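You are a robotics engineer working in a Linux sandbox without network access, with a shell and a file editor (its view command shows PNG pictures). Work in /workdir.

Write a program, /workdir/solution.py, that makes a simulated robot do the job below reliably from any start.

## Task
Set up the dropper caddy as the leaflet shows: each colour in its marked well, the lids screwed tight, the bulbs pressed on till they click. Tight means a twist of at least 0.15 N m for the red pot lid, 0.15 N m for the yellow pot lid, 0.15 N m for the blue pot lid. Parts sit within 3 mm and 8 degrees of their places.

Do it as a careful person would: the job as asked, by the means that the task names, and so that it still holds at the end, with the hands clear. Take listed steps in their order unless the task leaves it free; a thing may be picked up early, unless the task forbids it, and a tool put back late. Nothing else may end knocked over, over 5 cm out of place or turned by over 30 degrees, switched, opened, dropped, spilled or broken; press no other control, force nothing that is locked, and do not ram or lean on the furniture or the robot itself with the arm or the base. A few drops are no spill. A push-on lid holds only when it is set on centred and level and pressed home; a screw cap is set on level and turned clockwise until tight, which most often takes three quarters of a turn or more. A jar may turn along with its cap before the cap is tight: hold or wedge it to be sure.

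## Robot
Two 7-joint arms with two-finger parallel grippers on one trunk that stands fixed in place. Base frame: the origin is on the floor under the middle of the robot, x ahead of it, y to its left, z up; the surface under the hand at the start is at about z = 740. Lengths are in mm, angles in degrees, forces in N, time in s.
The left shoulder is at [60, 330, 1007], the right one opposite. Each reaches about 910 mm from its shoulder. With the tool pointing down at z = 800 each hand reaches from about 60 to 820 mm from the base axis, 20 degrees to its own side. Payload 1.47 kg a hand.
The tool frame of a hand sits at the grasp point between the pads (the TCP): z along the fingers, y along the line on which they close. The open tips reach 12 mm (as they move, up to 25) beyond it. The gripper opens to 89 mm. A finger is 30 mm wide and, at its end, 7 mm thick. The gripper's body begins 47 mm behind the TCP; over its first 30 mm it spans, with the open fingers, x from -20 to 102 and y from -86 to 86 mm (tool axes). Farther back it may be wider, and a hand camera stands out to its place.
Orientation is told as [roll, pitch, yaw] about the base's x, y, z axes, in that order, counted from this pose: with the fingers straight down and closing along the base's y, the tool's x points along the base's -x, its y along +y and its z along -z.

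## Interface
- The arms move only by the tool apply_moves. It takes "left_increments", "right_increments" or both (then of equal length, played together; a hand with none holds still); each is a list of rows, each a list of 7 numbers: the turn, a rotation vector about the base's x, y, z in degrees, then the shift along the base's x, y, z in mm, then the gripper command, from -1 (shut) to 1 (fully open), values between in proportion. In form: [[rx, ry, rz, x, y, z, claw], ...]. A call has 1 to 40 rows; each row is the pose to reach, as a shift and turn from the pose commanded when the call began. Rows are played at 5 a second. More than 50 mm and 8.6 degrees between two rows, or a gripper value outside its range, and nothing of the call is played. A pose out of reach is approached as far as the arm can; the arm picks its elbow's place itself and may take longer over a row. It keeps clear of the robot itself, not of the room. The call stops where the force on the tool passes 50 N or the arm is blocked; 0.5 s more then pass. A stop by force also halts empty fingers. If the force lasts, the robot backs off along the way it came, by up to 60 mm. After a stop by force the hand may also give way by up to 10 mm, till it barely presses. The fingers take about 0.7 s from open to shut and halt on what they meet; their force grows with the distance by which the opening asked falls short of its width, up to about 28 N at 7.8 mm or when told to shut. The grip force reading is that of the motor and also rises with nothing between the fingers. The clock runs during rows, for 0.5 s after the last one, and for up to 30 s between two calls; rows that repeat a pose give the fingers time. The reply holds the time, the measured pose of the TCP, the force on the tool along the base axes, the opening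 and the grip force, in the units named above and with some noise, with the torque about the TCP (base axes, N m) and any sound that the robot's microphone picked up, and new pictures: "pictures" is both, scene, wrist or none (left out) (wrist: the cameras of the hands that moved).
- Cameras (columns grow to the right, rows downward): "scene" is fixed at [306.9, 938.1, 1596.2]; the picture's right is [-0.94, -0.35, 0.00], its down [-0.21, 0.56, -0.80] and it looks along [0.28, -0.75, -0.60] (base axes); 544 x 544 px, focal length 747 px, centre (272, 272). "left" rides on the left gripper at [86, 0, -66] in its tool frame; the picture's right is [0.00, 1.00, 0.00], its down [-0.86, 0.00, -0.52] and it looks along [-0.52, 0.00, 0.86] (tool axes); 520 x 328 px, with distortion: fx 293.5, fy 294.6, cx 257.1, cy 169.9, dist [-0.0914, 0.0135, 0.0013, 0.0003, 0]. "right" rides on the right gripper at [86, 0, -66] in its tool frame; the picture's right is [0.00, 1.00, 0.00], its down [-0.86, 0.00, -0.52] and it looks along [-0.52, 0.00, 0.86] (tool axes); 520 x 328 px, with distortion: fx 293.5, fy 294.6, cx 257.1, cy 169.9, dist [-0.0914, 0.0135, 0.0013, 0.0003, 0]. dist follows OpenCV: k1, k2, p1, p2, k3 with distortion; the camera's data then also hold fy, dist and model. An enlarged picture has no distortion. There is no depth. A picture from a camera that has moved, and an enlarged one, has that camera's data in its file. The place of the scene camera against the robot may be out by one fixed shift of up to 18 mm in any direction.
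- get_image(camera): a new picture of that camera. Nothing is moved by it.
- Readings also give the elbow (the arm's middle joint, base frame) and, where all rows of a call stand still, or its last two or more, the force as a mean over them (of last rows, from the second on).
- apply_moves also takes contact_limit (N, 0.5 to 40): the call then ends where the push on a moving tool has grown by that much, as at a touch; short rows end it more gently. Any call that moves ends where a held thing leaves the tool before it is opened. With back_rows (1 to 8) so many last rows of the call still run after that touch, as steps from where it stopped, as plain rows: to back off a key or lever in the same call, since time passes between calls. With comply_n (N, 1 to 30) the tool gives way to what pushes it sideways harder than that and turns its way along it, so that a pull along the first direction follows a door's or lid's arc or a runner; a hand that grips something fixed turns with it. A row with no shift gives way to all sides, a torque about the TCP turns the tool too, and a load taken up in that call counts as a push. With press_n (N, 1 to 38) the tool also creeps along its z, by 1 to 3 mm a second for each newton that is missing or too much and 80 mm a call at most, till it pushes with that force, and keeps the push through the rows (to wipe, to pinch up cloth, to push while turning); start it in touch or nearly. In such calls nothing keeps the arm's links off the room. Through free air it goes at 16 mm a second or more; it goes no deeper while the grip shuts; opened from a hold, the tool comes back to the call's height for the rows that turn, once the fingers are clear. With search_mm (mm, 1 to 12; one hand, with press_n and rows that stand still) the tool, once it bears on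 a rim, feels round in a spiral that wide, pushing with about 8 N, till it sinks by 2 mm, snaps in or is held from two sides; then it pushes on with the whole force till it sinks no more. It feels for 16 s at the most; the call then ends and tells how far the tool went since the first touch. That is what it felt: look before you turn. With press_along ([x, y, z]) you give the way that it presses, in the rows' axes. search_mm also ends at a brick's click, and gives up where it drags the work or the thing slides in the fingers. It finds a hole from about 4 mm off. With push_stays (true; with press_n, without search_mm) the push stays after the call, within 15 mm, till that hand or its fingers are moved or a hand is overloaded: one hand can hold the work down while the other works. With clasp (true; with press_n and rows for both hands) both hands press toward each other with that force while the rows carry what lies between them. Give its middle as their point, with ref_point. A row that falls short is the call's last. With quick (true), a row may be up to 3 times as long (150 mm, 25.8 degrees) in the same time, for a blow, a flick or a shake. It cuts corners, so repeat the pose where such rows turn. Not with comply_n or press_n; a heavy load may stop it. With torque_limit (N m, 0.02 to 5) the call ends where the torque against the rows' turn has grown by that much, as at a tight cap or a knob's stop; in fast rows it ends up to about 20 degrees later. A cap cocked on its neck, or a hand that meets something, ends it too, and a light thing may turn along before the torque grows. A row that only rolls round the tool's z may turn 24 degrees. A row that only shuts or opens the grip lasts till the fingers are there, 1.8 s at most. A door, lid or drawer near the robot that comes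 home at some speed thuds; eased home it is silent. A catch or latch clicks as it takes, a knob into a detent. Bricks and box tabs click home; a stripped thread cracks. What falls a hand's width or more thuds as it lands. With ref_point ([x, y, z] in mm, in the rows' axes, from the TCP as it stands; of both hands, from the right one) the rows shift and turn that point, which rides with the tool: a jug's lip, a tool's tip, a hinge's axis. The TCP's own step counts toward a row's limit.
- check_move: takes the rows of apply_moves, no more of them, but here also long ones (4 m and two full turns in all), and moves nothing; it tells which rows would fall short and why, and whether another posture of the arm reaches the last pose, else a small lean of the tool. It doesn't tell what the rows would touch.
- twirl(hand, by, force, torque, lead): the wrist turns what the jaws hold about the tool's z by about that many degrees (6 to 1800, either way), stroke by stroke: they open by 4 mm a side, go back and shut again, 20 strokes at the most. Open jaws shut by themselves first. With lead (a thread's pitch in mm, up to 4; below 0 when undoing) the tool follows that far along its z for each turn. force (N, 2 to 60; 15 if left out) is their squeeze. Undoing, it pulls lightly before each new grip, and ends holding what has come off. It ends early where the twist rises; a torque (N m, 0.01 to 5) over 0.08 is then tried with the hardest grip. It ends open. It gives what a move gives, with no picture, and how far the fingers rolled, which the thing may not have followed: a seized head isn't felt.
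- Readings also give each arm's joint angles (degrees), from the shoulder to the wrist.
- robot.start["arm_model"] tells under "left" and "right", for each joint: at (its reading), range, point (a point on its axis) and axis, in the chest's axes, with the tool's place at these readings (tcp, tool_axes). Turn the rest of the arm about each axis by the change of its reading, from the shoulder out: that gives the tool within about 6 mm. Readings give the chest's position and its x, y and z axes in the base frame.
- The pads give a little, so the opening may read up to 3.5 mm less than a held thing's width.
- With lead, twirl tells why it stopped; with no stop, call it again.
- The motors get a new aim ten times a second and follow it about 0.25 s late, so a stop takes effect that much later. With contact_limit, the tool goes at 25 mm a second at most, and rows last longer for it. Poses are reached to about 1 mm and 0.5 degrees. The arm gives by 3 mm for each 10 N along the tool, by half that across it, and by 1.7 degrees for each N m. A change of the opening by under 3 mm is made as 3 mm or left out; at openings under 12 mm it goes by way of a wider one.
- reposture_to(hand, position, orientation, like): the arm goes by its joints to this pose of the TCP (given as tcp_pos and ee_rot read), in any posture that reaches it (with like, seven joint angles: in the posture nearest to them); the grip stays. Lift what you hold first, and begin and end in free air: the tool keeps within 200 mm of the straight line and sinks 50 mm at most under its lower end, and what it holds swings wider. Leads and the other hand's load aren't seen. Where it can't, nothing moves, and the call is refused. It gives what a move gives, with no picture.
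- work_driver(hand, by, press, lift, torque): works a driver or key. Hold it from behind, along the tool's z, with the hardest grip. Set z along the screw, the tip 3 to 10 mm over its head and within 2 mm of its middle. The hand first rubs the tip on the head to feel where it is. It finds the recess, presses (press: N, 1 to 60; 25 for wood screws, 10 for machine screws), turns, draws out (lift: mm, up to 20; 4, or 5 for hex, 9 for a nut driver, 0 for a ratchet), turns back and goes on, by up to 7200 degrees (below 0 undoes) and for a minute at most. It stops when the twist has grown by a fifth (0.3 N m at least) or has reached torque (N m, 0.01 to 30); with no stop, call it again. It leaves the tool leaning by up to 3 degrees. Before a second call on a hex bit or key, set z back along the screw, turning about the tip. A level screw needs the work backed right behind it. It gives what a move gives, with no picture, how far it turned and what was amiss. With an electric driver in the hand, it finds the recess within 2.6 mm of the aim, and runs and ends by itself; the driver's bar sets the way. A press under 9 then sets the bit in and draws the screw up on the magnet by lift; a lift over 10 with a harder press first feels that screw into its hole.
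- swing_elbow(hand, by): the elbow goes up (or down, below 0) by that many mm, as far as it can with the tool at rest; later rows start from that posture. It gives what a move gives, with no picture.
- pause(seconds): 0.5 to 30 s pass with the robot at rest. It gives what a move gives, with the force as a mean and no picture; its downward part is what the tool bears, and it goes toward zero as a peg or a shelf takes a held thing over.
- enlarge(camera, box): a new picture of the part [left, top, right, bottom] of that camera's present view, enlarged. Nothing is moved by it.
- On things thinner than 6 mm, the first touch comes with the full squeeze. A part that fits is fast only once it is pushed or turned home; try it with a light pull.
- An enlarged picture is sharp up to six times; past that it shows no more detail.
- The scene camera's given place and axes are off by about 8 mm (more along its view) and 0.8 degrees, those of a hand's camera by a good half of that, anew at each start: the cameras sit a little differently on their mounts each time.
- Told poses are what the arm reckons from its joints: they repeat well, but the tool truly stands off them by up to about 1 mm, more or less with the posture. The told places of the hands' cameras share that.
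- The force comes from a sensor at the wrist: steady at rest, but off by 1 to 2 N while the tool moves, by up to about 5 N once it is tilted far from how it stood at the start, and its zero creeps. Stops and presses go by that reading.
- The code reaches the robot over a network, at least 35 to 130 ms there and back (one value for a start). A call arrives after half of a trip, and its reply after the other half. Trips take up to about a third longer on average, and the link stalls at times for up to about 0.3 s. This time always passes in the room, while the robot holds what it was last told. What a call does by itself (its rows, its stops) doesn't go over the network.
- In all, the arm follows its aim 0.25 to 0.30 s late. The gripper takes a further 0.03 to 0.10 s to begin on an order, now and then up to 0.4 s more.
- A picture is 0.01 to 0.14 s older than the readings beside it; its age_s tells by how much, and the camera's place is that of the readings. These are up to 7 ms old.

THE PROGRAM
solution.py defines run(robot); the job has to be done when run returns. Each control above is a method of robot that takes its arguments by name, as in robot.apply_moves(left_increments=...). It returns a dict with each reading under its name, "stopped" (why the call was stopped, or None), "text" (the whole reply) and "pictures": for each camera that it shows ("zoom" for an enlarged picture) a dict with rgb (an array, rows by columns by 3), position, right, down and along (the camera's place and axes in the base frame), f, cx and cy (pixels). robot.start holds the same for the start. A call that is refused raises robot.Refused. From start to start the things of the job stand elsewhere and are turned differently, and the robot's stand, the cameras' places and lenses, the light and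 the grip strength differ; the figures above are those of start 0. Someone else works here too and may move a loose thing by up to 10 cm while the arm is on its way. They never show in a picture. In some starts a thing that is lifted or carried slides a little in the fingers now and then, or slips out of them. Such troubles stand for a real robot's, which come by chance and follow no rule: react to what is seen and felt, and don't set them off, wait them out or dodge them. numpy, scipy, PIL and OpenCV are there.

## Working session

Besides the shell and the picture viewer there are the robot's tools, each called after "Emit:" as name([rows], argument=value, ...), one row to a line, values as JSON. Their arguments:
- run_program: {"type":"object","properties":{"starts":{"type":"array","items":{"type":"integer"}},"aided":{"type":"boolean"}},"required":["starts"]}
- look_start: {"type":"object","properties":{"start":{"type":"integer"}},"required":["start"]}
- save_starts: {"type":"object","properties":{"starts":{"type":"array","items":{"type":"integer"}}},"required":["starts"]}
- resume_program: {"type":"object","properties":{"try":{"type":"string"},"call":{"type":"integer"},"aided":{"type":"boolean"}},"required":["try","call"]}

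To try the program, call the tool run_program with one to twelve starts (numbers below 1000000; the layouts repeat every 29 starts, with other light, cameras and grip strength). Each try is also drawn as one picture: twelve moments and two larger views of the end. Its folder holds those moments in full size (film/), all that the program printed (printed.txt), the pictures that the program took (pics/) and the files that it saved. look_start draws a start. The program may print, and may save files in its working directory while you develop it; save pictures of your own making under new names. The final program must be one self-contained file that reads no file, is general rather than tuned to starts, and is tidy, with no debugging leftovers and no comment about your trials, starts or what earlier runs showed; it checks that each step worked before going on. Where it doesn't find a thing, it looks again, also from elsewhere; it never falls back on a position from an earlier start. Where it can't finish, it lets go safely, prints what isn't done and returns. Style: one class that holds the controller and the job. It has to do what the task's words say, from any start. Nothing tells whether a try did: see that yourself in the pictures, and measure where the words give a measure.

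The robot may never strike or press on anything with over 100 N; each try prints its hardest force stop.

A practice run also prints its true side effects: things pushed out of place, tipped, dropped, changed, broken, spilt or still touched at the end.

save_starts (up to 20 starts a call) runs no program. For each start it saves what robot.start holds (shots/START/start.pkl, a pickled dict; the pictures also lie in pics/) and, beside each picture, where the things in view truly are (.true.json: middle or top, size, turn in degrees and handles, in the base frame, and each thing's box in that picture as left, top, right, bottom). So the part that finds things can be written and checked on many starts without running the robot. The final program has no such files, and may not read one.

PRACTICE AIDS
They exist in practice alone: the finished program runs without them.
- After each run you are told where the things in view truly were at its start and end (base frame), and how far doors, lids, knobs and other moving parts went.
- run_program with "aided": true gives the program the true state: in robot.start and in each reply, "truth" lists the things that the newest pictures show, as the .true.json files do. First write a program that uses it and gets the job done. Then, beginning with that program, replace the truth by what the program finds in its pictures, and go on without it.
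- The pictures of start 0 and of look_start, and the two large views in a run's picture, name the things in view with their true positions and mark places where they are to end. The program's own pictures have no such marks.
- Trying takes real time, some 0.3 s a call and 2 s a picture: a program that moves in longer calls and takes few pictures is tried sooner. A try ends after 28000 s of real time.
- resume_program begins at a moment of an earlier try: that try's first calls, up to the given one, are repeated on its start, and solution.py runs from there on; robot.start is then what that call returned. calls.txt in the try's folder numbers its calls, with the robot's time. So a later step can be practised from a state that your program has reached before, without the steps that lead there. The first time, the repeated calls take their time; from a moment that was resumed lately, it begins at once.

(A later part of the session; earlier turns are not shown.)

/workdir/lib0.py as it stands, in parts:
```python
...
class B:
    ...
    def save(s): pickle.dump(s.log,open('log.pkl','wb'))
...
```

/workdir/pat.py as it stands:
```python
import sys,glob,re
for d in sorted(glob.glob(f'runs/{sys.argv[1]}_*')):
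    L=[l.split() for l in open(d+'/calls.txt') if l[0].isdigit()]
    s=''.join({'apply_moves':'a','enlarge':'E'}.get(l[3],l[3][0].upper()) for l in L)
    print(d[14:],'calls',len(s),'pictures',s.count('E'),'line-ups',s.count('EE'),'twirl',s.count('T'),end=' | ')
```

Emit:
run_program(starts=[29001,32222,35443,38663,41883,45103,48323,51545,54765,57986,61207,64427])

```text
start 29001: the program ran to its end; ended at 519 s after 268 calls; force stops 0; side effects: none; picture: runs/029_start29001/film.png
truly, at the start (base frame, mm): dropper caddy base middle [589.0, 36.0, 756.0], turned -18.0 degrees; red dye pot middle [582.0, 356.0, 779.0], turned -88.0 degrees; red dropper stem middle [718.0, -289.0, 796.0], turned -100.0 degrees; yellow dye pot middle [672.0, 353.0, 779.0], turned -98.0 degrees; yellow dropper stem middle [729.0, -228.0, 796.0], turned -100.0 degrees; blue dye pot middle [492.0, 360.0, 779.0], turned -89.0 degrees; blue dropper stem middle [740.0, -167.0, 796.0], turned -100.0 degrees; red pot lid middle [669.0, 265.0, 756.0], turned -92.0 degrees; red dropper bulb middle [555.0, -197.0, 769.0], turned -100.0 degrees; yellow pot lid middle [489.0, 272.0, 756.0], turned -92.0 degrees; yellow dropper bulb middle [627.0, -164.0, 769.0], turned -100.0 degrees; blue pot lid middle [579.0, 268.0, 756.0], turned -92.0 degrees; blue dropper bulb middle [612.0, -253.0, 769.0], turned -100.0 degrees; dropper tray middle [644.0, -213.0, 777.0], turned -100.0 degrees; pot tray middle [581.0, 313.0, 750.0], turned -92.0 degrees; yellow dough bead middle [569.0, -413.0, 762.0], turned -82.0 degrees
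truly, at the end (base frame, mm): dropper caddy base middle [589.0, 36.0, 756.0], turned -19.0 degrees; red dye pot middle [512.0, 72.0, 786.0], turned -109.0 degrees; red dropper stem middle [513.0, 73.0, 809.0], turned 15.0 degrees; yellow dye pot middle [593.0, 45.0, 786.0], turned -109.0 degrees; yellow dropper stem middle [593.0, 46.0, 809.0], turned -14.0 degrees; blue dye pot middle [673.0, 18.0, 786.0], turned -109.0 degrees; blue dropper stem middle [674.0, 18.0, 809.0], turned -72.0 degrees; red pot lid middle [512.0, 72.0, 818.0], turned 99.0 degrees; red dropper bulb middle [513.0, 73.0, 867.0], turned -74.0 degrees; yellow pot lid middle [593.0, 45.0, 818.0], turned -40.0 degrees; yellow dropper bulb middle [593.0, 46.0, 867.0], turned -82.0 degrees; blue pot lid middle [673.0, 18.0, 818.0], turned 71.0 degrees; blue dropper bulb middle [674.0, 18.0, 867.0], turned -78.0 degrees; green dough bead middle [642.0, -415.0, 762.0], turned -176.0 degrees; pot tray middle [581.0, 313.0, 750.0], turned -92.0 degrees; bead tray middle [678.0, -455.0, 750.0], turned -90.0 degrees
The caddy is set up.

start 32222: the program ran to its end; ended at 512 s after 277 calls; force stops 0; side effects: none; picture: runs/029_start32222/film.png
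truly, at the start (base frame, mm): dropper caddy base middle [494.0, 102.0, 756.0], turned -159.0 degrees; red dye pot middle [614.0, 377.0, 779.0], turned -90.0 degrees; red dropper stem middle [617.0, -174.0, 796.0], turned -89.0 degrees; yellow dye pot middle [704.0, 371.0, 779.0], turned -100.0 degrees; yellow dropper stem middle [616.0, -112.0, 796.0], turned -89.0 degrees; blue dye pot middle [524.0, 383.0, 779.0], turned -91.0 degrees; blue dropper stem middle [615.0, -50.0, 796.0], turned -89.0 degrees; red pot lid middle [698.0, 283.0, 756.0], turned -94.0 degrees; red dropper bulb middle [440.0, -116.0, 769.0], turned -89.0 degrees; yellow pot lid middle [518.0, 295.0, 756.0], turned -94.0 degrees; yellow dropper bulb middle [504.0, -70.0, 769.0], turned -89.0 degrees; blue pot lid middle [608.0, 289.0, 756.0], turned -94.0 degrees; blue dropper bulb middle [506.0, -160.0, 769.0], turned -89.0 degrees; dropper tray middle [530.0, -114.0, 777.0], turned -89.0 degrees; yellow dough bead middle [519.0, -313.0, 762.0], turned -82.0 degrees; green dough bead middle [592.0, -315.0, 762.0], turned -176.0 degrees
truly, at the end (base frame, mm): dropper caddy base middle [494.0, 103.0, 756.0], turned -160.0 degrees; red dye pot middle [577.0, 123.0, 786.0], turned -70.0 degrees; red dropper stem middle [578.0, 124.0, 809.0], turned -48.0 degrees; yellow dye pot middle [497.0, 94.0, 786.0], turned -70.0 degrees; yellow dropper stem middle [498.0, 94.0, 809.0], turned -81.0 degrees; blue dye pot middle [418.0, 64.0, 786.0], turned -70.0 degrees; blue dropper stem middle [418.0, 65.0, 809.0], turned -68.0 degrees; red pot lid middle [577.0, 123.0, 818.0], turned 99.0 degrees; red dropper bulb middle [578.0, 124.0, 867.0], turned -79.0 degrees; yellow pot lid middle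 [497.0, 94.0, 818.0], turned 65.0 degrees; yellow dropper bulb middle [498.0, 94.0, 867.0], turned -77.0 degrees; blue pot lid middle [418.0, 64.0, 818.0], turned 57.0 degrees; blue dropper bulb middle [418.0, 65.0, 867.0], turned -61.0 degrees; blue dough bead middle [514.0, -396.0, 762.0], turned -129.0 degrees; yellow dough bead middle [519.0, -313.0, 762.0], turned -82.0 degrees; blue dough bead middle [593.0, -398.0, 762.0], turned 12.0 degrees
The caddy is set up.

start 35443: the program ran to its end; ended at 517 s after 284 calls; force stops 0; side effects: none; picture: runs/029_start35443/film.png
truly, at the start (base frame, mm): dropper caddy base middle [655.0, -62.0, 756.0], turned 29.0 degrees; red dye pot middle [599.0, 247.0, 779.0], turned -84.0 degrees; red dropper stem middle [635.0, -382.0, 796.0], turned -95.0 degrees; yellow dye pot middle [689.0, 251.0, 779.0], turned -94.0 degrees; yellow dropper stem middle [641.0, -321.0, 796.0], turned -95.0 degrees; blue dye pot middle [509.0, 243.0, 779.0], turned -85.0 degrees; blue dropper stem middle [647.0, -259.0, 796.0], turned -95.0 degrees; red pot lid middle [692.0, 163.0, 756.0], turned -88.0 degrees; red dropper bulb middle [466.0, -304.0, 769.0], turned -95.0 degrees; yellow pot lid middle [513.0, 155.0, 756.0], turned -88.0 degrees; yellow dropper bulb middle [535.0, -265.0, 769.0], turned -95.0 degrees; blue pot lid middle [602.0, 159.0, 756.0], turned -88.0 degrees; blue dropper bulb middle [527.0, -355.0, 769.0], turned -95.0 degrees; dropper tray middle [556.0, -312.0, 777.0], turned -95.0 degrees; pot tray middle [601.0, 204.0, 750.0], turned -88.0 degrees
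truly, at the end (base frame, mm): dropper caddy base middle [585.0, -60.0, 756.0], turned 26.0 degrees; red dye pot middle [503.0, -88.0, 786.0], turned -154.0 degrees; yellow dye pot middle [580.0, -52.0, 786.0], turned -64.0 degrees; yellow dropper stem middle [581.0, -51.0, 809.0], turned -67.0 degrees; blue dye pot middle [657.0, -15.0, 786.0], turned -64.0 degrees; blue dropper stem middle [657.0, -14.0, 809.0], turned -74.0 degrees; red pot lid middle [503.0, -88.0, 818.0], turned 60.0 degrees; red dropper bulb middle [503.0, -87.0, 867.0], turned -72.0 degrees; yellow pot lid middle [580.0, -52.0, 818.0], turned 74.0 degrees; yellow dropper bulb middle [581.0, -51.0, 867.0], turned -74.0 degrees; blue pot lid middle [657.0, -15.0, 818.0], turned 77.0 degrees; blue dropper bulb middle [657.0, -14.0, 867.0], turned -65.0 degrees; dropper tray middle [556.0, -313.0, 777.0], turned -95.0 degrees; bead tray middle [678.0, -555.0, 750.0], turned -90.0 degrees; red dough bead middle [715.0, -511.0, 762.0], turned 90.0 degrees
The caddy is set up.

start 38663: the program ran to its end; ended at 547 s after 291 calls; force stops 0; side effects: none; picture: runs/029_start38663/film.png
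truly, at the start (base frame, mm): dropper caddy base middle [627.0, -46.0, 756.0], turned 7.0 degrees; red dye pot middle [672.0, 297.0, 779.0], turned -93.0 degrees; red dropper stem middle [736.0, -342.0, 796.0], turned -92.0 degrees; yellow dye pot middle [761.0, 286.0, 779.0], turned -103.0 degrees; yellow dropper stem middle [738.0, -280.0, 796.0], turned -92.0 degrees; blue dye pot middle [583.0, 307.0, 779.0], turned -94.0 degrees; blue dropper stem middle [740.0, -218.0, 796.0], turned -92.0 degrees; red pot lid middle [751.0, 198.0, 756.0], turned -97.0 degrees; red dropper bulb middle [562.0, -274.0, 769.0], turned -92.0 degrees; yellow pot lid middle [572.0, 220.0, 756.0], turned -97.0 degrees; yellow dropper bulb middle [629.0, -231.0, 769.0], turned -92.0 degrees; blue pot lid middle [661.0, 209.0, 756.0], turned -97.0 degrees; blue dropper bulb middle [626.0, -321.0, 769.0], turned -92.0 degrees; dropper tray middle [652.0, -277.0, 777.0], turned -92.0 degrees; yellow dough bead middle [569.0, -463.0, 762.0], turned -82.0 degrees
truly, at the end (base frame, mm): dropper caddy base middle [568.0, -35.0, 756.0], turned 7.0 degrees; red dye pot middle [482.0, -35.0, 786.0], turned -174.0 degrees; yellow dye pot middle [567.0, -25.0, 786.0], turned -83.0 degrees; yellow dropper stem middle [568.0, -25.0, 809.0], turned -66.0 degrees; blue dye pot middle [651.0, -16.0, 786.0], turned -83.0 degrees; blue dropper stem middle [652.0, -16.0, 809.0], turned -73.0 degrees; red pot lid middle [482.0, -35.0, 818.0], turned 53.0 degrees; red dropper bulb middle [482.0, -34.0, 867.0], turned -65.0 degrees; yellow pot lid middle [567.0, -25.0, 818.0], turned 60.0 degrees; yellow dropper bulb middle [568.0, -25.0, 867.0], turned -71.0 degrees; blue pot lid middle [651.0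, -16.0, 818.0], turned 65.0 degrees; blue dropper bulb middle [652.0, -16.0, 867.0], turned -66.0 degrees; blue dough bead middle [565.0, -546.0, 762.0], turned -129.0 degrees; yellow dough bead middle [569.0, -463.0, 762.0], turned -82.0 degrees; green dough bead middle [642.0, -465.0, 762.0], turned -176.0 degrees; blue dough bead middle [643.0, -548.0, 762.0], turned 12.0 degrees
The caddy is set up.

start 41883: the program ran to its end; ended at 503 s after 262 calls; force stops 0; side effects: none; picture: runs/029_start41883/film.png
truly, at the start (base frame, mm): dropper caddy base middle [609.0, -23.0, 756.0], turned 43.0 degrees; red dye pot middle [656.0, 314.0, 779.0], turned -87.0 degrees; red dropper stem middle [764.0, -337.0, 796.0], turned -90.0 degrees; yellow dye pot middle [746.0, 312.0, 779.0], turned -97.0 degrees; yellow dropper stem middle [764.0, -275.0, 796.0], turned -90.0 degrees; blue dye pot middle [566.0, 315.0, 779.0], turned -88.0 degrees; blue dropper stem middle [764.0, -213.0, 796.0], turned -90.0 degrees; red pot lid middle [745.0, 224.0, 756.0], turned -91.0 degrees; red dropper bulb middle [588.0, -275.0, 769.0], turned -90.0 degrees; yellow pot lid middle [565.0, 227.0, 756.0], turned -91.0 degrees; yellow dropper bulb middle [653.0, -230.0, 769.0], turned -90.0 degrees; blue pot lid middle [655.0, 226.0, 756.0], turned -91.0 degrees; blue dropper bulb middle [653.0, -320.0, 769.0], turned -90.0 degrees; pot tray middle [655.0, 271.0, 750.0], turned -91.0 degrees; dropper tray middle [678.0, -275.0, 777.0], turned -90.0 degrees; yellow dough bead middle [569.0, -463.0, 762.0], turned -82.0 degrees
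truly, at the end (base frame, mm): dropper caddy base middle [612.0, -25.0, 756.0], turned 41.0 degrees; red dye pot middle [541.0, -74.0, 786.0], turned -139.0 degrees; red dropper stem middle [542.0, -74.0, 809.0], turned -61.0 degrees; yellow dye pot middle [606.0, -17.0, 786.0], turned -49.0 degrees; yellow dropper stem middle [606.0, -17.0, 809.0], turned -64.0 degrees; blue dye pot middle [670.0, 38.0, 786.0], turned -49.0 degrees; blue dropper stem middle [670.0, 38.0, 809.0], turned -68.0 degrees; red pot lid middle [541.0, -74.0, 818.0], turned 100.0 degrees; red dropper bulb middle [542.0, -74.0, 867.0], turned -70.0 degrees; yellow pot lid middle [606.0, -17.0, 818.0], turned 69.0 degrees; yellow dropper bulb middle [606.0, -17.0, 867.0], turned -71.0 degrees; blue pot lid middle [670.0, 38.0, 818.0], turned 74.0 degrees; blue dropper bulb middle [670.0, 38.0, 867.0], turned -60.0 degrees; blue dough bead middle [565.0, -546.0, 762.0], turned -129.0 degrees; yellow dough bead middle [569.0, -463.0, 762.0], turned -82.0 degrees; green dough bead middle [642.0, -465.0, 762.0], turned -176.0 degrees
The caddy is set up.

start 45103: the program ran to its end; ended at 517 s after 279 calls; force stops 0; side effects: none; picture: runs/029_start45103/film.png
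truly, at the start (base frame, mm): dropper caddy base middle [588.0, 138.0, 756.0], turned 3.0 degrees; red dye pot middle [668.0, 377.0, 779.0], turned -91.0 degrees; red dropper stem middle [678.0, -177.0, 796.0], turned -85.0 degrees; yellow dye pot middle [758.0, 369.0, 779.0], turned -101.0 degrees; yellow dropper stem middle [673.0, -115.0, 796.0], turned -85.0 degrees; blue dye pot middle [579.0, 385.0, 779.0], turned -92.0 degrees; blue dropper stem middle [668.0, -53.0, 796.0], turned -85.0 degrees; red pot lid middle [750.0, 281.0, 756.0], turned -95.0 degrees; red dropper bulb middle [497.0, -129.0, 769.0], turned -85.0 degrees; yellow pot lid middle [571.0, 298.0, 756.0], turned -95.0 degrees; yellow dropper bulb middle [558.0, -79.0, 769.0], turned -85.0 degrees; blue pot lid middle [660.0, 290.0, 756.0], turned -95.0 degrees; blue dropper bulb middle [566.0, -169.0, 769.0], turned -85.0 degrees; dropper tray middle [587.0, -122.0, 777.0], turned -85.0 degrees; yellow dough bead middle [569.0, -313.0, 762.0], turned -82.0 degrees; pot tray middle [664.0, 334.0, 750.0], turned -95.0 degrees
truly, at the end (base frame, mm): dropper caddy base middle [497.0, 89.0, 756.0], turned 3.0 degrees; red dye pot middle [412.0, 95.0, 786.0], turned -87.0 degrees; yellow dye pot middle [497.0, 100.0, 786.0], turned -87.0 degrees; yellow dropper stem middle [497.0, 100.0, 809.0], turned -90.0 degrees; blue dye pot middle [582.0, 104.0, 786.0], turned -87.0 degrees; blue dropper stem middle [582.0, 105.0, 809.0], turned -69.0 degrees; red pot lid middle [412.0, 95.0, 818.0], turned 84.0 degrees; yellow pot lid middle [497.0, 100.0, 818.0], turned 60.0 degrees; yellow dropper bulb middle [497.0, 100.0, 867.0], turned -67.0 degrees; blue pot lid middle [582.0, 104.0, 818.0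], turned 69.0 degrees; blue dropper bulb middle [582.0, 105.0, 867.0], turned -62.0 degrees; blue dough bead middle [564.0, -396.0, 762.0], turned -129.0 degrees; yellow dough bead middle [569.0, -313.0, 762.0], turned -82.0 degrees; blue dough bead middle [643.0, -398.0, 762.0], turned 12.0 degrees; counting frame base middle [633.0, -630.0, 758.0], turned -90.0 degrees; green dough bead middle [642.0, -315.0, 762.0], turned -176.0 degrees
The caddy is set up.

start 48323: the program ran to its end; ended at 497 s after 266 calls; force stops 0; side effects: none; picture: runs/029_start48323/film.png
truly, at the start (base frame, mm): dropper caddy base middle [568.0, 51.0, 756.0], turned 56.0 degrees; red dye pot middle [628.0, 348.0, 779.0], turned -86.0 degrees; red dropper stem middle [702.0, -285.0, 796.0], turned -86.0 degrees; yellow dye pot middle [718.0, 348.0, 779.0], turned -96.0 degrees; yellow dropper stem middle [698.0, -224.0, 796.0], turned -86.0 degrees; blue dye pot middle [538.0, 348.0, 779.0], turned -87.0 degrees; blue dropper stem middle [694.0, -162.0, 796.0], turned -86.0 degrees; red pot lid middle [718.0, 260.0, 756.0], turned -90.0 degrees; red dropper bulb middle [522.0, -235.0, 769.0], turned -86.0 degrees; yellow pot lid middle [538.0, 260.0, 756.0], turned -90.0 degrees; yellow dropper bulb middle [584.0, -186.0, 769.0], turned -86.0 degrees; blue pot lid middle [628.0, 260.0, 756.0], turned -90.0 degrees; blue dropper bulb middle [590.0, -276.0, 769.0], turned -86.0 degrees; dropper tray middle [612.0, -229.0, 777.0], turned -86.0 degrees; pot tray middle [628.0, 305.0, 750.0], turned -90.0 degrees; yellow dough bead middle [518.0, -413.0, 762.0], turned -82.0 degrees
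truly, at the end (base frame, mm): dropper caddy base middle [569.0, 50.0, 756.0], turned 54.0 degrees; red dye pot middle [512.0, -14.0, 786.0], turned -126.0 degrees; red dropper stem middle [512.0, -13.0, 809.0], turned -55.0 degrees; yellow dye pot middle [562.0, 55.0, 786.0], turned -36.0 degrees; yellow dropper stem middle [563.0, 56.0, 809.0], turned -59.0 degrees; blue dye pot middle [612.0, 124.0, 786.0], turned -36.0 degrees; blue dropper stem middle [612.0, 124.0, 809.0], turned -61.0 degrees; red pot lid middle [512.0, -14.0, 818.0], turned 100.0 degrees; red dropper bulb middle [512.0, -13.0, 867.0], turned -64.0 degrees; yellow pot lid middle [562.0, 55.0, 818.0], turned 48.0 degrees; yellow dropper bulb middle [563.0, 56.0, 867.0], turned -64.0 degrees; blue pot lid middle [612.0, 124.0, 818.0], turned 77.0 degrees; blue dropper bulb middle [612.0, 124.0, 867.0], turned -52.0 degrees; bead tray middle [628.0, -455.0, 750.0], turned -90.0 degrees; pot tray middle [628.0, 305.0, 750.0], turned -90.0 degrees
The caddy is set up.

start 51545: the program ran to its end; ended at 521 s after 282 calls; force stops 0; side effects: none; picture: runs/029_start51545/film.png
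truly, at the start (base frame, mm): dropper caddy base middle [584.0, 120.0, 756.0], turned -145.0 degrees; red dye pot middle [553.0, 443.0, 779.0], turned -86.0 degrees; red dropper stem middle [712.0, -186.0, 796.0], turned -90.0 degrees; yellow dye pot middle [643.0, 443.0, 779.0], turned -96.0 degrees; yellow dropper stem middle [712.0, -124.0, 796.0], turned -90.0 degrees; blue dye pot middle [463.0, 443.0, 779.0], turned -87.0 degrees; blue dropper stem middle [712.0, -62.0, 796.0], turned -90.0 degrees; red pot lid middle [643.0, 355.0, 756.0], turned -90.0 degrees; red dropper bulb middle [536.0, -124.0, 769.0], turned -90.0 degrees; yellow pot lid middle [463.0, 355.0, 756.0], turned -90.0 degrees; yellow dropper bulb middle [601.0, -79.0, 769.0], turned -90.0 degrees; blue pot lid middle [553.0, 355.0, 756.0], turned -90.0 degrees; blue dropper bulb middle [601.0, -169.0, 769.0], turned -90.0 degrees; yellow dough bead middle [518.0, -313.0, 762.0], turned -82.0 degrees; dropper tray middle [626.0, -124.0, 777.0], turned -90.0 degrees; pot tray middle [553.0, 400.0, 750.0], turned -90.0 degrees
truly, at the end (base frame, mm): dropper caddy base middle [493.0, 80.0, 756.0], turned -145.0 degrees; red dye pot middle [569.0, 121.0, 786.0], turned -145.0 degrees; red dropper stem middle [569.0, 121.0, 809.0], turned -1.0 degrees; yellow dye pot middle [499.0, 72.0, 786.0], turned -55.0 degrees; yellow dropper stem middle [499.0, 72.0, 809.0], turned -96.0 degrees; blue dye pot middle [430.0, 23.0, 786.0], turned -55.0 degrees; blue dropper stem middle [430.0, 24.0, 809.0], turned -102.0 degrees; red pot lid middle [569.0, 121.0, 818.0], turned 67.0 degrees; red dropper bulb middle [569.0, 121.0, 867.0], turned -73.0 degrees; yellow pot lid middle [499.0, 72.0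, 818.0], turned 59.0 degrees; yellow dropper bulb middle [499.0, 72.0, 867.0], turned -73.0 degrees; blue pot lid middle [430.0, 23.0, 818.0], turned 48.0 degrees; blue dropper bulb middle [430.0, 24.0, 867.0], turned -61.0 degrees; blue dough bead middle [514.0, -396.0, 762.0], turned -129.0 degrees; pot tray middle [553.0, 400.0, 750.0], turned -90.0 degrees; yellow dough bead middle [518.0, -313.0, 762.0], turned -82.0 degrees
The caddy is set up.

start 54765: the program ran to its end; ended at 525 s after 279 calls; force stops 0; side effects: none; picture: runs/029_start54765/film.png
truly, at the start (base frame, mm): dropper caddy base middle [586.0, 175.0, 756.0], turned -3.0 degrees; red dye pot middle [669.0, 432.0, 779.0], turned -88.0 degrees; red dropper stem middle [753.0, -178.0, 796.0], turned -85.0 degrees; yellow dye pot middle [759.0, 428.0, 779.0], turned -98.0 degrees; yellow dropper stem middle [748.0, -116.0, 796.0], turned -85.0 degrees; blue dye pot middle [579.0, 436.0, 779.0], turned -89.0 degrees; blue dropper stem middle [742.0, -55.0, 796.0], turned -85.0 degrees; red pot lid middle [755.0, 341.0, 756.0], turned -92.0 degrees; red dropper bulb middle [572.0, -133.0, 769.0], turned -85.0 degrees; yellow pot lid middle [575.0, 348.0, 756.0], turned -92.0 degrees; yellow dropper bulb middle [633.0, -82.0, 769.0], turned -85.0 degrees; blue pot lid middle [665.0, 344.0, 756.0], turned -92.0 degrees; blue dropper bulb middle [641.0, -171.0, 769.0], turned -85.0 degrees; dropper tray middle [662.0, -124.0, 777.0], turned -85.0 degrees; yellow dough bead middle [569.0, -313.0, 762.0], turned -82.0 degrees; green dough bead middle [642.0, -315.0, 762.0], turned -176.0 degrees
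truly, at the end (base frame, mm): dropper caddy base middle [497.0, 97.0, 756.0], turned -4.0 degrees; red dye pot middle [413.0, 113.0, 786.0], turned -94.0 degrees; red dropper stem middle [413.0, 114.0, 809.0], turned -45.0 degrees; yellow dye pot middle [498.0, 107.0, 786.0], turned -94.0 degrees; yellow dropper stem middle [498.0, 108.0, 809.0], turned -55.0 degrees; blue dye pot middle [583.0, 101.0, 786.0], turned -94.0 degrees; blue dropper stem middle [583.0, 101.0, 809.0], turned -67.0 degrees; red pot lid middle [413.0, 113.0, 818.0], turned 101.0 degrees; red dropper bulb middle [413.0, 114.0, 867.0], turned -52.0 degrees; yellow pot lid middle [498.0, 107.0, 818.0], turned 58.0 degrees; yellow dropper bulb middle [498.0, 108.0, 867.0], turned -62.0 degrees; blue pot lid middle [583.0, 101.0, 818.0], turned 45.0 degrees; blue dropper bulb middle [583.0, 101.0, 867.0], turned -61.0 degrees; blue dough bead middle [564.0, -396.0, 762.0], turned -129.0 degrees; yellow dough bead middle [569.0, -313.0, 762.0], turned -82.0 degrees; blue dough bead middle [643.0, -398.0, 762.0], turned 12.0 degrees
The caddy is set up.

start 57986: the program ran to its end; ended at 517 s after 273 calls; force stops 0; side effects: none; picture: runs/029_start57986/film.png
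truly, at the start (base frame, mm): dropper caddy base middle [624.0, 109.0, 756.0], turned 35.0 degrees; red dye pot middle [615.0, 417.0, 779.0], turned -87.0 degrees; red dropper stem middle [760.0, -211.0, 796.0], turned -88.0 degrees; yellow dye pot middle [705.0, 416.0, 779.0], turned -97.0 degrees; yellow dropper stem middle [758.0, -149.0, 796.0], turned -88.0 degrees; blue dye pot middle [525.0, 418.0, 779.0], turned -88.0 degrees; blue dropper stem middle [756.0, -87.0, 796.0], turned -88.0 degrees; red pot lid middle [704.0, 328.0, 756.0], turned -91.0 degrees; red dropper bulb middle [582.0, -155.0, 769.0], turned -88.0 degrees; yellow pot lid middle [524.0, 330.0, 756.0], turned -91.0 degrees; yellow dropper bulb middle [645.0, -107.0, 769.0], turned -88.0 degrees; blue pot lid middle [614.0, 329.0, 756.0], turned -91.0 degrees; blue dropper bulb middle [648.0, -197.0, 769.0], turned -88.0 degrees; counting frame base middle [633.0, -680.0, 758.0], turned -90.0 degrees; pot tray middle [615.0, 374.0, 750.0], turned -91.0 degrees; blue dough bead middle [564.0, -446.0, 762.0], turned -129.0 degrees
truly, at the end (base frame, mm): dropper caddy base middle [514.0, 49.0, 756.0], turned 35.0 degrees; red dye pot middle [439.0, 9.0, 786.0], turned -145.0 degrees; yellow dye pot middle [509.0, 57.0, 786.0], turned -55.0 degrees; yellow dropper stem middle [509.0, 58.0, 809.0], turned -61.0 degrees; blue dye pot middle [579.0, 105.0, 786.0], turned -55.0 degrees; blue dropper stem middle [580.0, 105.0, 809.0], turned -64.0 degrees; red pot lid middle [439.0, 9.0, 818.0], turned 99.0 degrees; red dropper bulb middle [439.0, 9.0, 867.0], turned -65.0 degrees; yellow pot lid middle [509.0, 57.0, 818.0], turned 63.0 degrees; yellow dropper bulb middle [509.0, 58.0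, 867.0], turned -67.0 degrees; blue pot lid middle [579.0, 105.0, 818.0], turned 73.0 degrees; blue dropper bulb middle [580.0, 105.0, 867.0], turned -61.0 degrees; yellow dough bead middle [568.0, -363.0, 762.0], turned -82.0 degrees; pot tray middle [615.0, 374.0, 750.0], turned -91.0 degrees; green dough bead middle [642.0, -365.0, 762.0], turned -176.0 degrees; bead tray middle [678.0, -405.0, 750.0], turned -90.0 degrees
The caddy is set up.

start 61207: the program ran to its end; ended at 534 s after 298 calls; force stops 0; side effects: none; picture: runs/029_start61207/film.png
truly, at the start (base frame, mm): dropper caddy base middle [689.0, 108.0, 756.0], turned 159.0 degrees; red dye pot middle [672.0, 388.0, 779.0], turned -85.0 degrees; red dropper stem middle [709.0, -220.0, 796.0], turned -93.0 degrees; yellow dye pot middle [762.0, 389.0, 779.0], turned -95.0 degrees; yellow dropper stem middle [713.0, -158.0, 796.0], turned -93.0 degrees; blue dye pot middle [582.0, 387.0, 779.0], turned -86.0 degrees; blue dropper stem middle [716.0, -96.0, 796.0], turned -93.0 degrees; red pot lid middle [763.0, 301.0, 756.0], turned -89.0 degrees; red dropper bulb middle [537.0, -148.0, 769.0], turned -93.0 degrees; yellow pot lid middle [583.0, 299.0, 756.0], turned -89.0 degrees; yellow dropper bulb middle [604.0, -107.0, 769.0], turned -93.0 degrees; blue pot lid middle [673.0, 300.0, 756.0], turned -89.0 degrees; blue dropper bulb middle [599.0, -197.0, 769.0], turned -93.0 degrees; blue dough bead middle [564.0, -446.0, 762.0], turned -129.0 degrees; yellow dough bead middle [568.0, -363.0, 762.0], turned -82.0 degrees; blue dough bead middle [643.0, -448.0, 762.0], turned 12.0 degrees
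truly, at the end (base frame, mm): dropper caddy base middle [559.0, 69.0, 756.0], turned 160.0 degrees; red dye pot middle [636.0, 30.0, 786.0], turned -110.0 degrees; red dropper stem middle [637.0, 30.0, 809.0], turned -71.0 degrees; yellow dye pot middle [556.0, 59.0, 786.0], turned -110.0 degrees; yellow dropper stem middle [557.0, 60.0, 809.0], turned -69.0 degrees; blue dye pot middle [477.0, 89.0, 786.0], turned -110.0 degrees; blue dropper stem middle [477.0, 89.0, 809.0], turned -66.0 degrees; red pot lid middle [636.0, 30.0, 818.0], turned 71.0 degrees; red dropper bulb middle [637.0, 30.0, 867.0], turned -82.0 degrees; yellow pot lid middle [556.0, 59.0, 818.0], turned 71.0 degrees; yellow dropper bulb middle [557.0, 60.0, 867.0], turned -78.0 degrees; blue pot lid middle [477.0, 89.0, 818.0], turned 57.0 degrees; blue dropper bulb middle [477.0, 89.0, 867.0], turned -62.0 degrees; green dough bead middle [642.0, -365.0, 762.0], turned -176.0 degrees; bead tray middle [678.0, -405.0, 750.0], turned -90.0 degrees; pot tray middle [673.0, 345.0, 750.0], turned -89.0 degrees
The caddy is set up.

start 64427: the program ran to its end; ended at 559 s after 284 calls; force stops 0; side effects: none; picture: runs/029_start64427/film.png
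truly, at the start (base frame, mm): dropper caddy base middle [623.0, -14.0, 756.0], turned -100.0 degrees; red dye pot middle [524.0, 306.0, 779.0], turned -83.0 degrees; red dropper stem middle [714.0, -337.0, 796.0], turned -90.0 degrees; yellow dye pot middle [614.0, 311.0, 779.0], turned -93.0 degrees; yellow dropper stem middle [714.0, -275.0, 796.0], turned -90.0 degrees; blue dye pot middle [434.0, 302.0, 779.0], turned -84.0 degrees; blue dropper stem middle [714.0, -213.0, 796.0], turned -90.0 degrees; red pot lid middle [618.0, 223.0, 756.0], turned -87.0 degrees; red dropper bulb middle [538.0, -275.0, 769.0], turned -90.0 degrees; yellow pot lid middle [438.0, 214.0, 756.0], turned -87.0 degrees; yellow dropper bulb middle [603.0, -230.0, 769.0], turned -90.0 degrees; blue pot lid middle [528.0, 218.0, 756.0], turned -87.0 degrees; blue dropper bulb middle [603.0, -320.0, 769.0], turned -90.0 degrees; pot tray middle [526.0, 263.0, 750.0], turned -87.0 degrees; dropper tray middle [628.0, -275.0, 777.0], turned -90.0 degrees; yellow dough bead middle [519.0, -463.0, 762.0], turned -82.0 degrees
truly, at the end (base frame, mm): dropper caddy base middle [573.0, -3.0, 756.0], turned -101.0 degrees; red dye pot middle [600.0, 79.0, 786.0], turned -101.0 degrees; yellow dye pot middle [583.0, -5.0, 786.0], turned 169.0 degrees; yellow dropper stem middle [583.0, -4.0, 809.0], turned -63.0 degrees; blue dye pot middle [566.0, -88.0, 786.0], turned 168.0 degrees; blue dropper stem middle [567.0, -88.0, 809.0], turned -59.0 degrees; red pot lid middle [600.0, 79.0, 818.0], turned 98.0 degrees; red dropper bulb middle [600.0, 79.0, 867.0], turned -62.0 degrees; yellow pot lid middle [583.0, -5.0, 818.0], turned -51.0 degrees; yellow dropper bulb middle [583.0,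 -4.0, 867.0], turned -69.0 degrees; blue pot lid middle [566.0, -88.0, 818.0], turned 66.0 degrees; blue dropper bulb middle [567.0, -88.0, 867.0], turned -66.0 degrees; green dough bead middle [592.0, -465.0, 762.0], turned -176.0 degrees; blue dough bead middle [593.0, -548.0, 762.0], turned 12.0 degrees; bead tray middle [628.0, -505.0, 750.0], turned -90.0 degrees; pot tray middle [526.0, 263.0, 750.0], turned -87.0 degrees
The caddy is set up.
```

```bash
cd /workdir && cmp solution.py old/final_v3.py && echo same && wc -l solution.py && ls runs | tail -30 && ls runs/029_start45103 runs/029_start45103/pics | tail -40 && cat runs/029_start45103/printed.txt | tail -30
```

```text
same
1176 solution.py
025_start8123
026_start777777
026_start8123
027_start250003
027_start777777
027_start8123
028_start10411
028_start11566
028_start12771
028_start1308
028_start13999
028_start2439
028_start3506
028_start4643
028_start5826
028_start6999
028_start8152
028_start9013
029_start29001
029_start32222
029_start35443
029_start38663
029_start41883
029_start45103
029_start48323
029_start51545
029_start54765
029_start57986
029_start61207
029_start64427
260_zoom.json
260_zoom.png
265_zoom.json
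265_zoom.png
267_zoom.json
267_zoom.png
269_zoom.json
269_zoom.png
274_zoom.json
274_zoom.png
275_zoom.json
275_zoom.png
277_zoom.json
277_zoom.png
283_zoom.json
283_zoom.png
285_zoom.json
285_zoom.png
287_zoom.json
287_zoom.png
292_zoom.json
292_zoom.png
293_zoom.json
293_zoom.png
295_zoom.json
295_zoom.png
301_zoom.json
301_zoom.png
303_zoom.json
303_zoom.png
305_zoom.json
305_zoom.png
310_zoom.json
310_zoom.png
311_zoom.json
311_zoom.png
313_zoom.json
313_zoom.png
319_zoom.json
319_zoom.png
The caddy is set up.
```

View /workdir/runs/029_start45103/film.png

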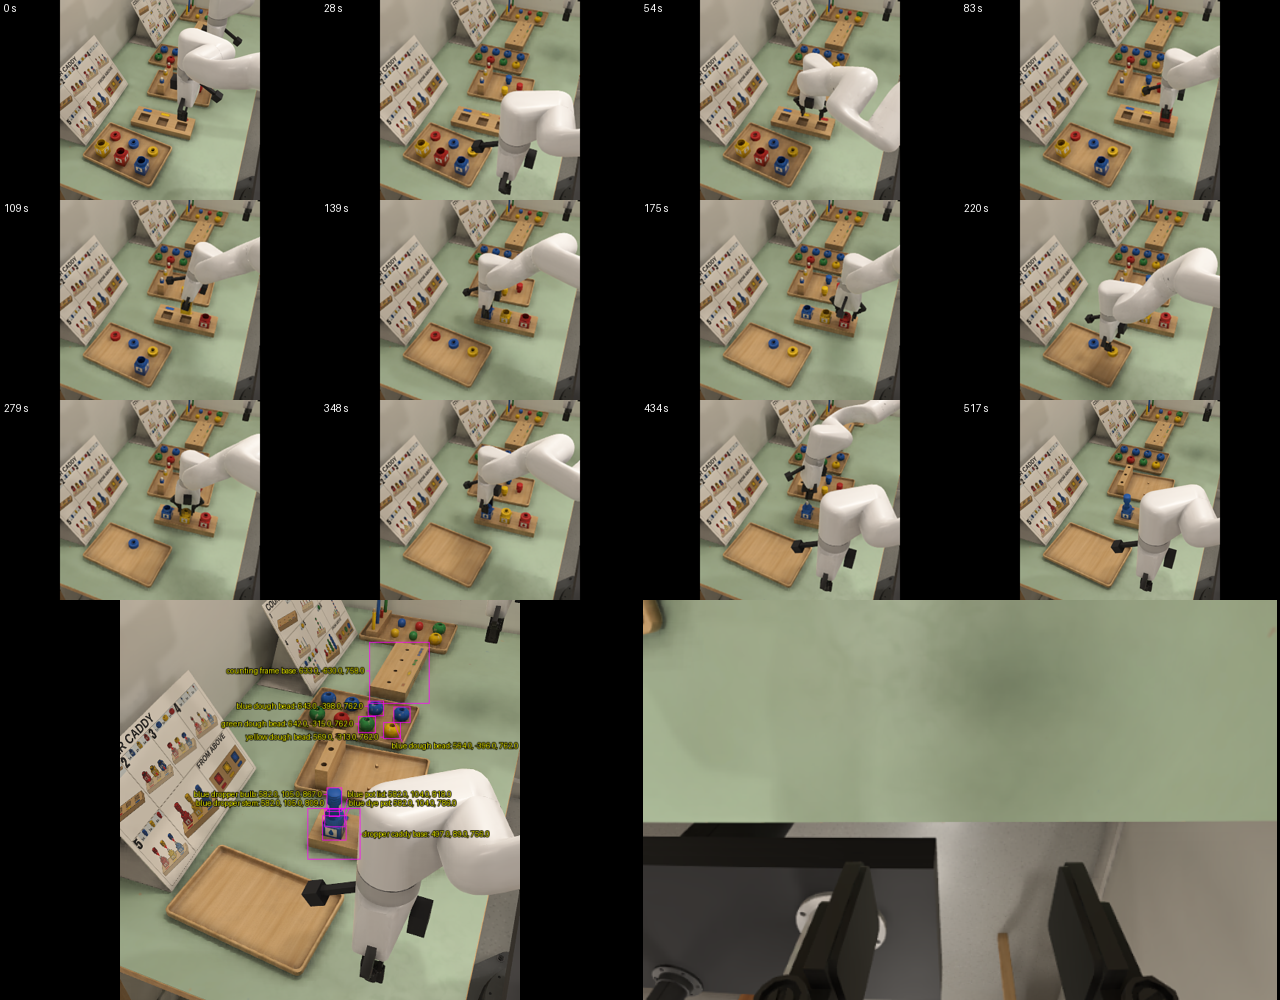

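```bash
cd /workdir && python3 -c "
from PIL import Image
import glob
fs=sorted(glob.glob('runs/029_start45103/pics/*_zoom.png'))[-7:]
print(fs)
ims=[Image.open(f).convert('RGB') for f in fs]
print([i.size for i in ims])
sel=[ims[0],ims[3],ims[-2],ims[-1]]
W=700
sel=[i.resize((W,int(i.size[1]*W/i.size[0]))) for i in sel]
H=max(i.size[1] for i in sel)
o=Image.new('RGB',(2*W,2*H))
for k,i in enumerate(sel): o.paste(i,((k%2)*W,(k//2)*H))
o.save('/tmp/chk45103.png')
"; tail -25 runs/029_start45103/calls.txt | cut -c1-220; python3 pat.py 029 2>&1 | tail -20
```

```text
['runs/029_start45103/pics/301_zoom.png', 'runs/029_start45103/pics/303_zoom.png', 'runs/029_start45103/pics/305_zoom.png', 'runs/029_start45103/pics/310_zoom.png', 'runs/029_start45103/pics/311_zoom.png', 'runs/029_start45103/pics/313_zoom.png', 'runs/029_start45103/pics/319_zoom.png']
[(520, 327), (520, 327), (520, 327), (520, 327), (520, 327), (520, 327), (520, 327)]
255 479.3 s apply_moves
256 481.1 s apply_moves
257 483.1 s apply_moves
258 484.5 s apply_moves
259 484.5 s enlarge
260 487.7 s apply_moves
261 487.7 s enlarge
262 490.8 s apply_moves
263 490.8 s enlarge
264 493.2 s apply_moves
265 495.0 s apply_moves
266 496.2 s apply_moves
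267 500.4 s apply_moves
268 500.5 s enlarge
269 500.6 s enlarge
270 503.3 s apply_moves
271 503.4 s enlarge
272 505.3 s apply_moves
273 507.1 s apply_moves
274 509.1 s apply_moves
275 510.6 s apply_moves
276 510.6 s enlarge
277 511.6 s apply_moves
278 512.8 s apply_moves
279 517.4 s apply_moves
29001 calls 268 pictures 80 line-ups 12 twirl 0 | 32222 calls 277 pictures 89 line-ups 14 twirl 0 | 35443 calls 284 pictures 88 line-ups 12 twirl 0 | 38663 calls 291 pictures 86 line-ups 12 twirl 0 | 41883 calls 262 pictures 80 line-ups 12 twirl 0 | 45103 calls 279 pictures 85 line-ups 12 twirl 0 | 48323 calls 266 pictures 80 line-ups 12 twirl 0 | 51545 calls 282 pictures 88 line-ups 12 twirl 0 | 54765 calls 279 pictures 86 line-ups 12 twirl 0 | 57986 calls 273 pictures 85 line-ups 12 twirl 0 | 61207 calls 298 pictures 94 line-ups 14 twirl 0 | 64427 calls 284 pictures 85 line-ups 12 twirl 0 | 
```

View /tmp/chk45103.png

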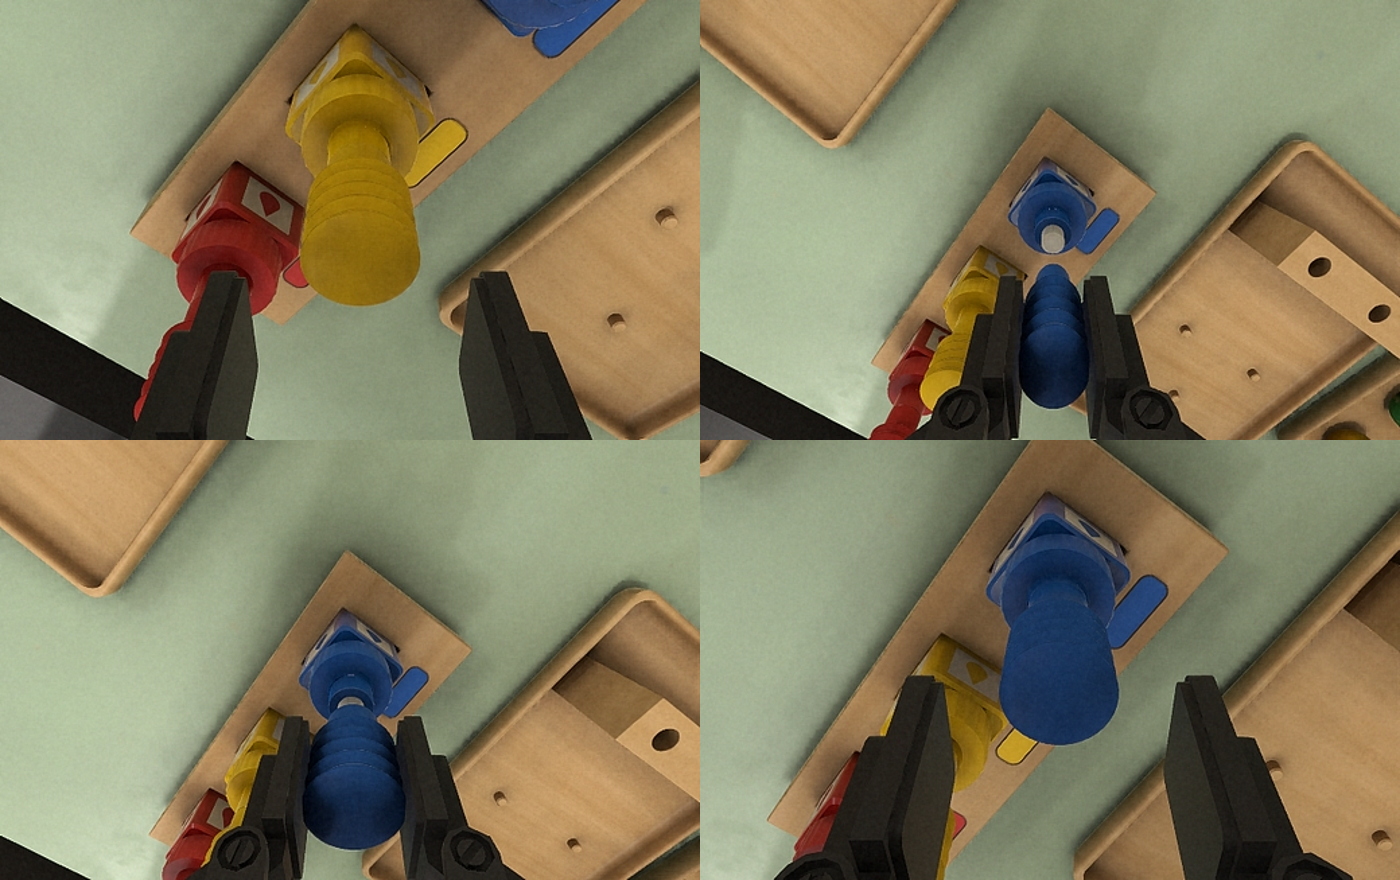

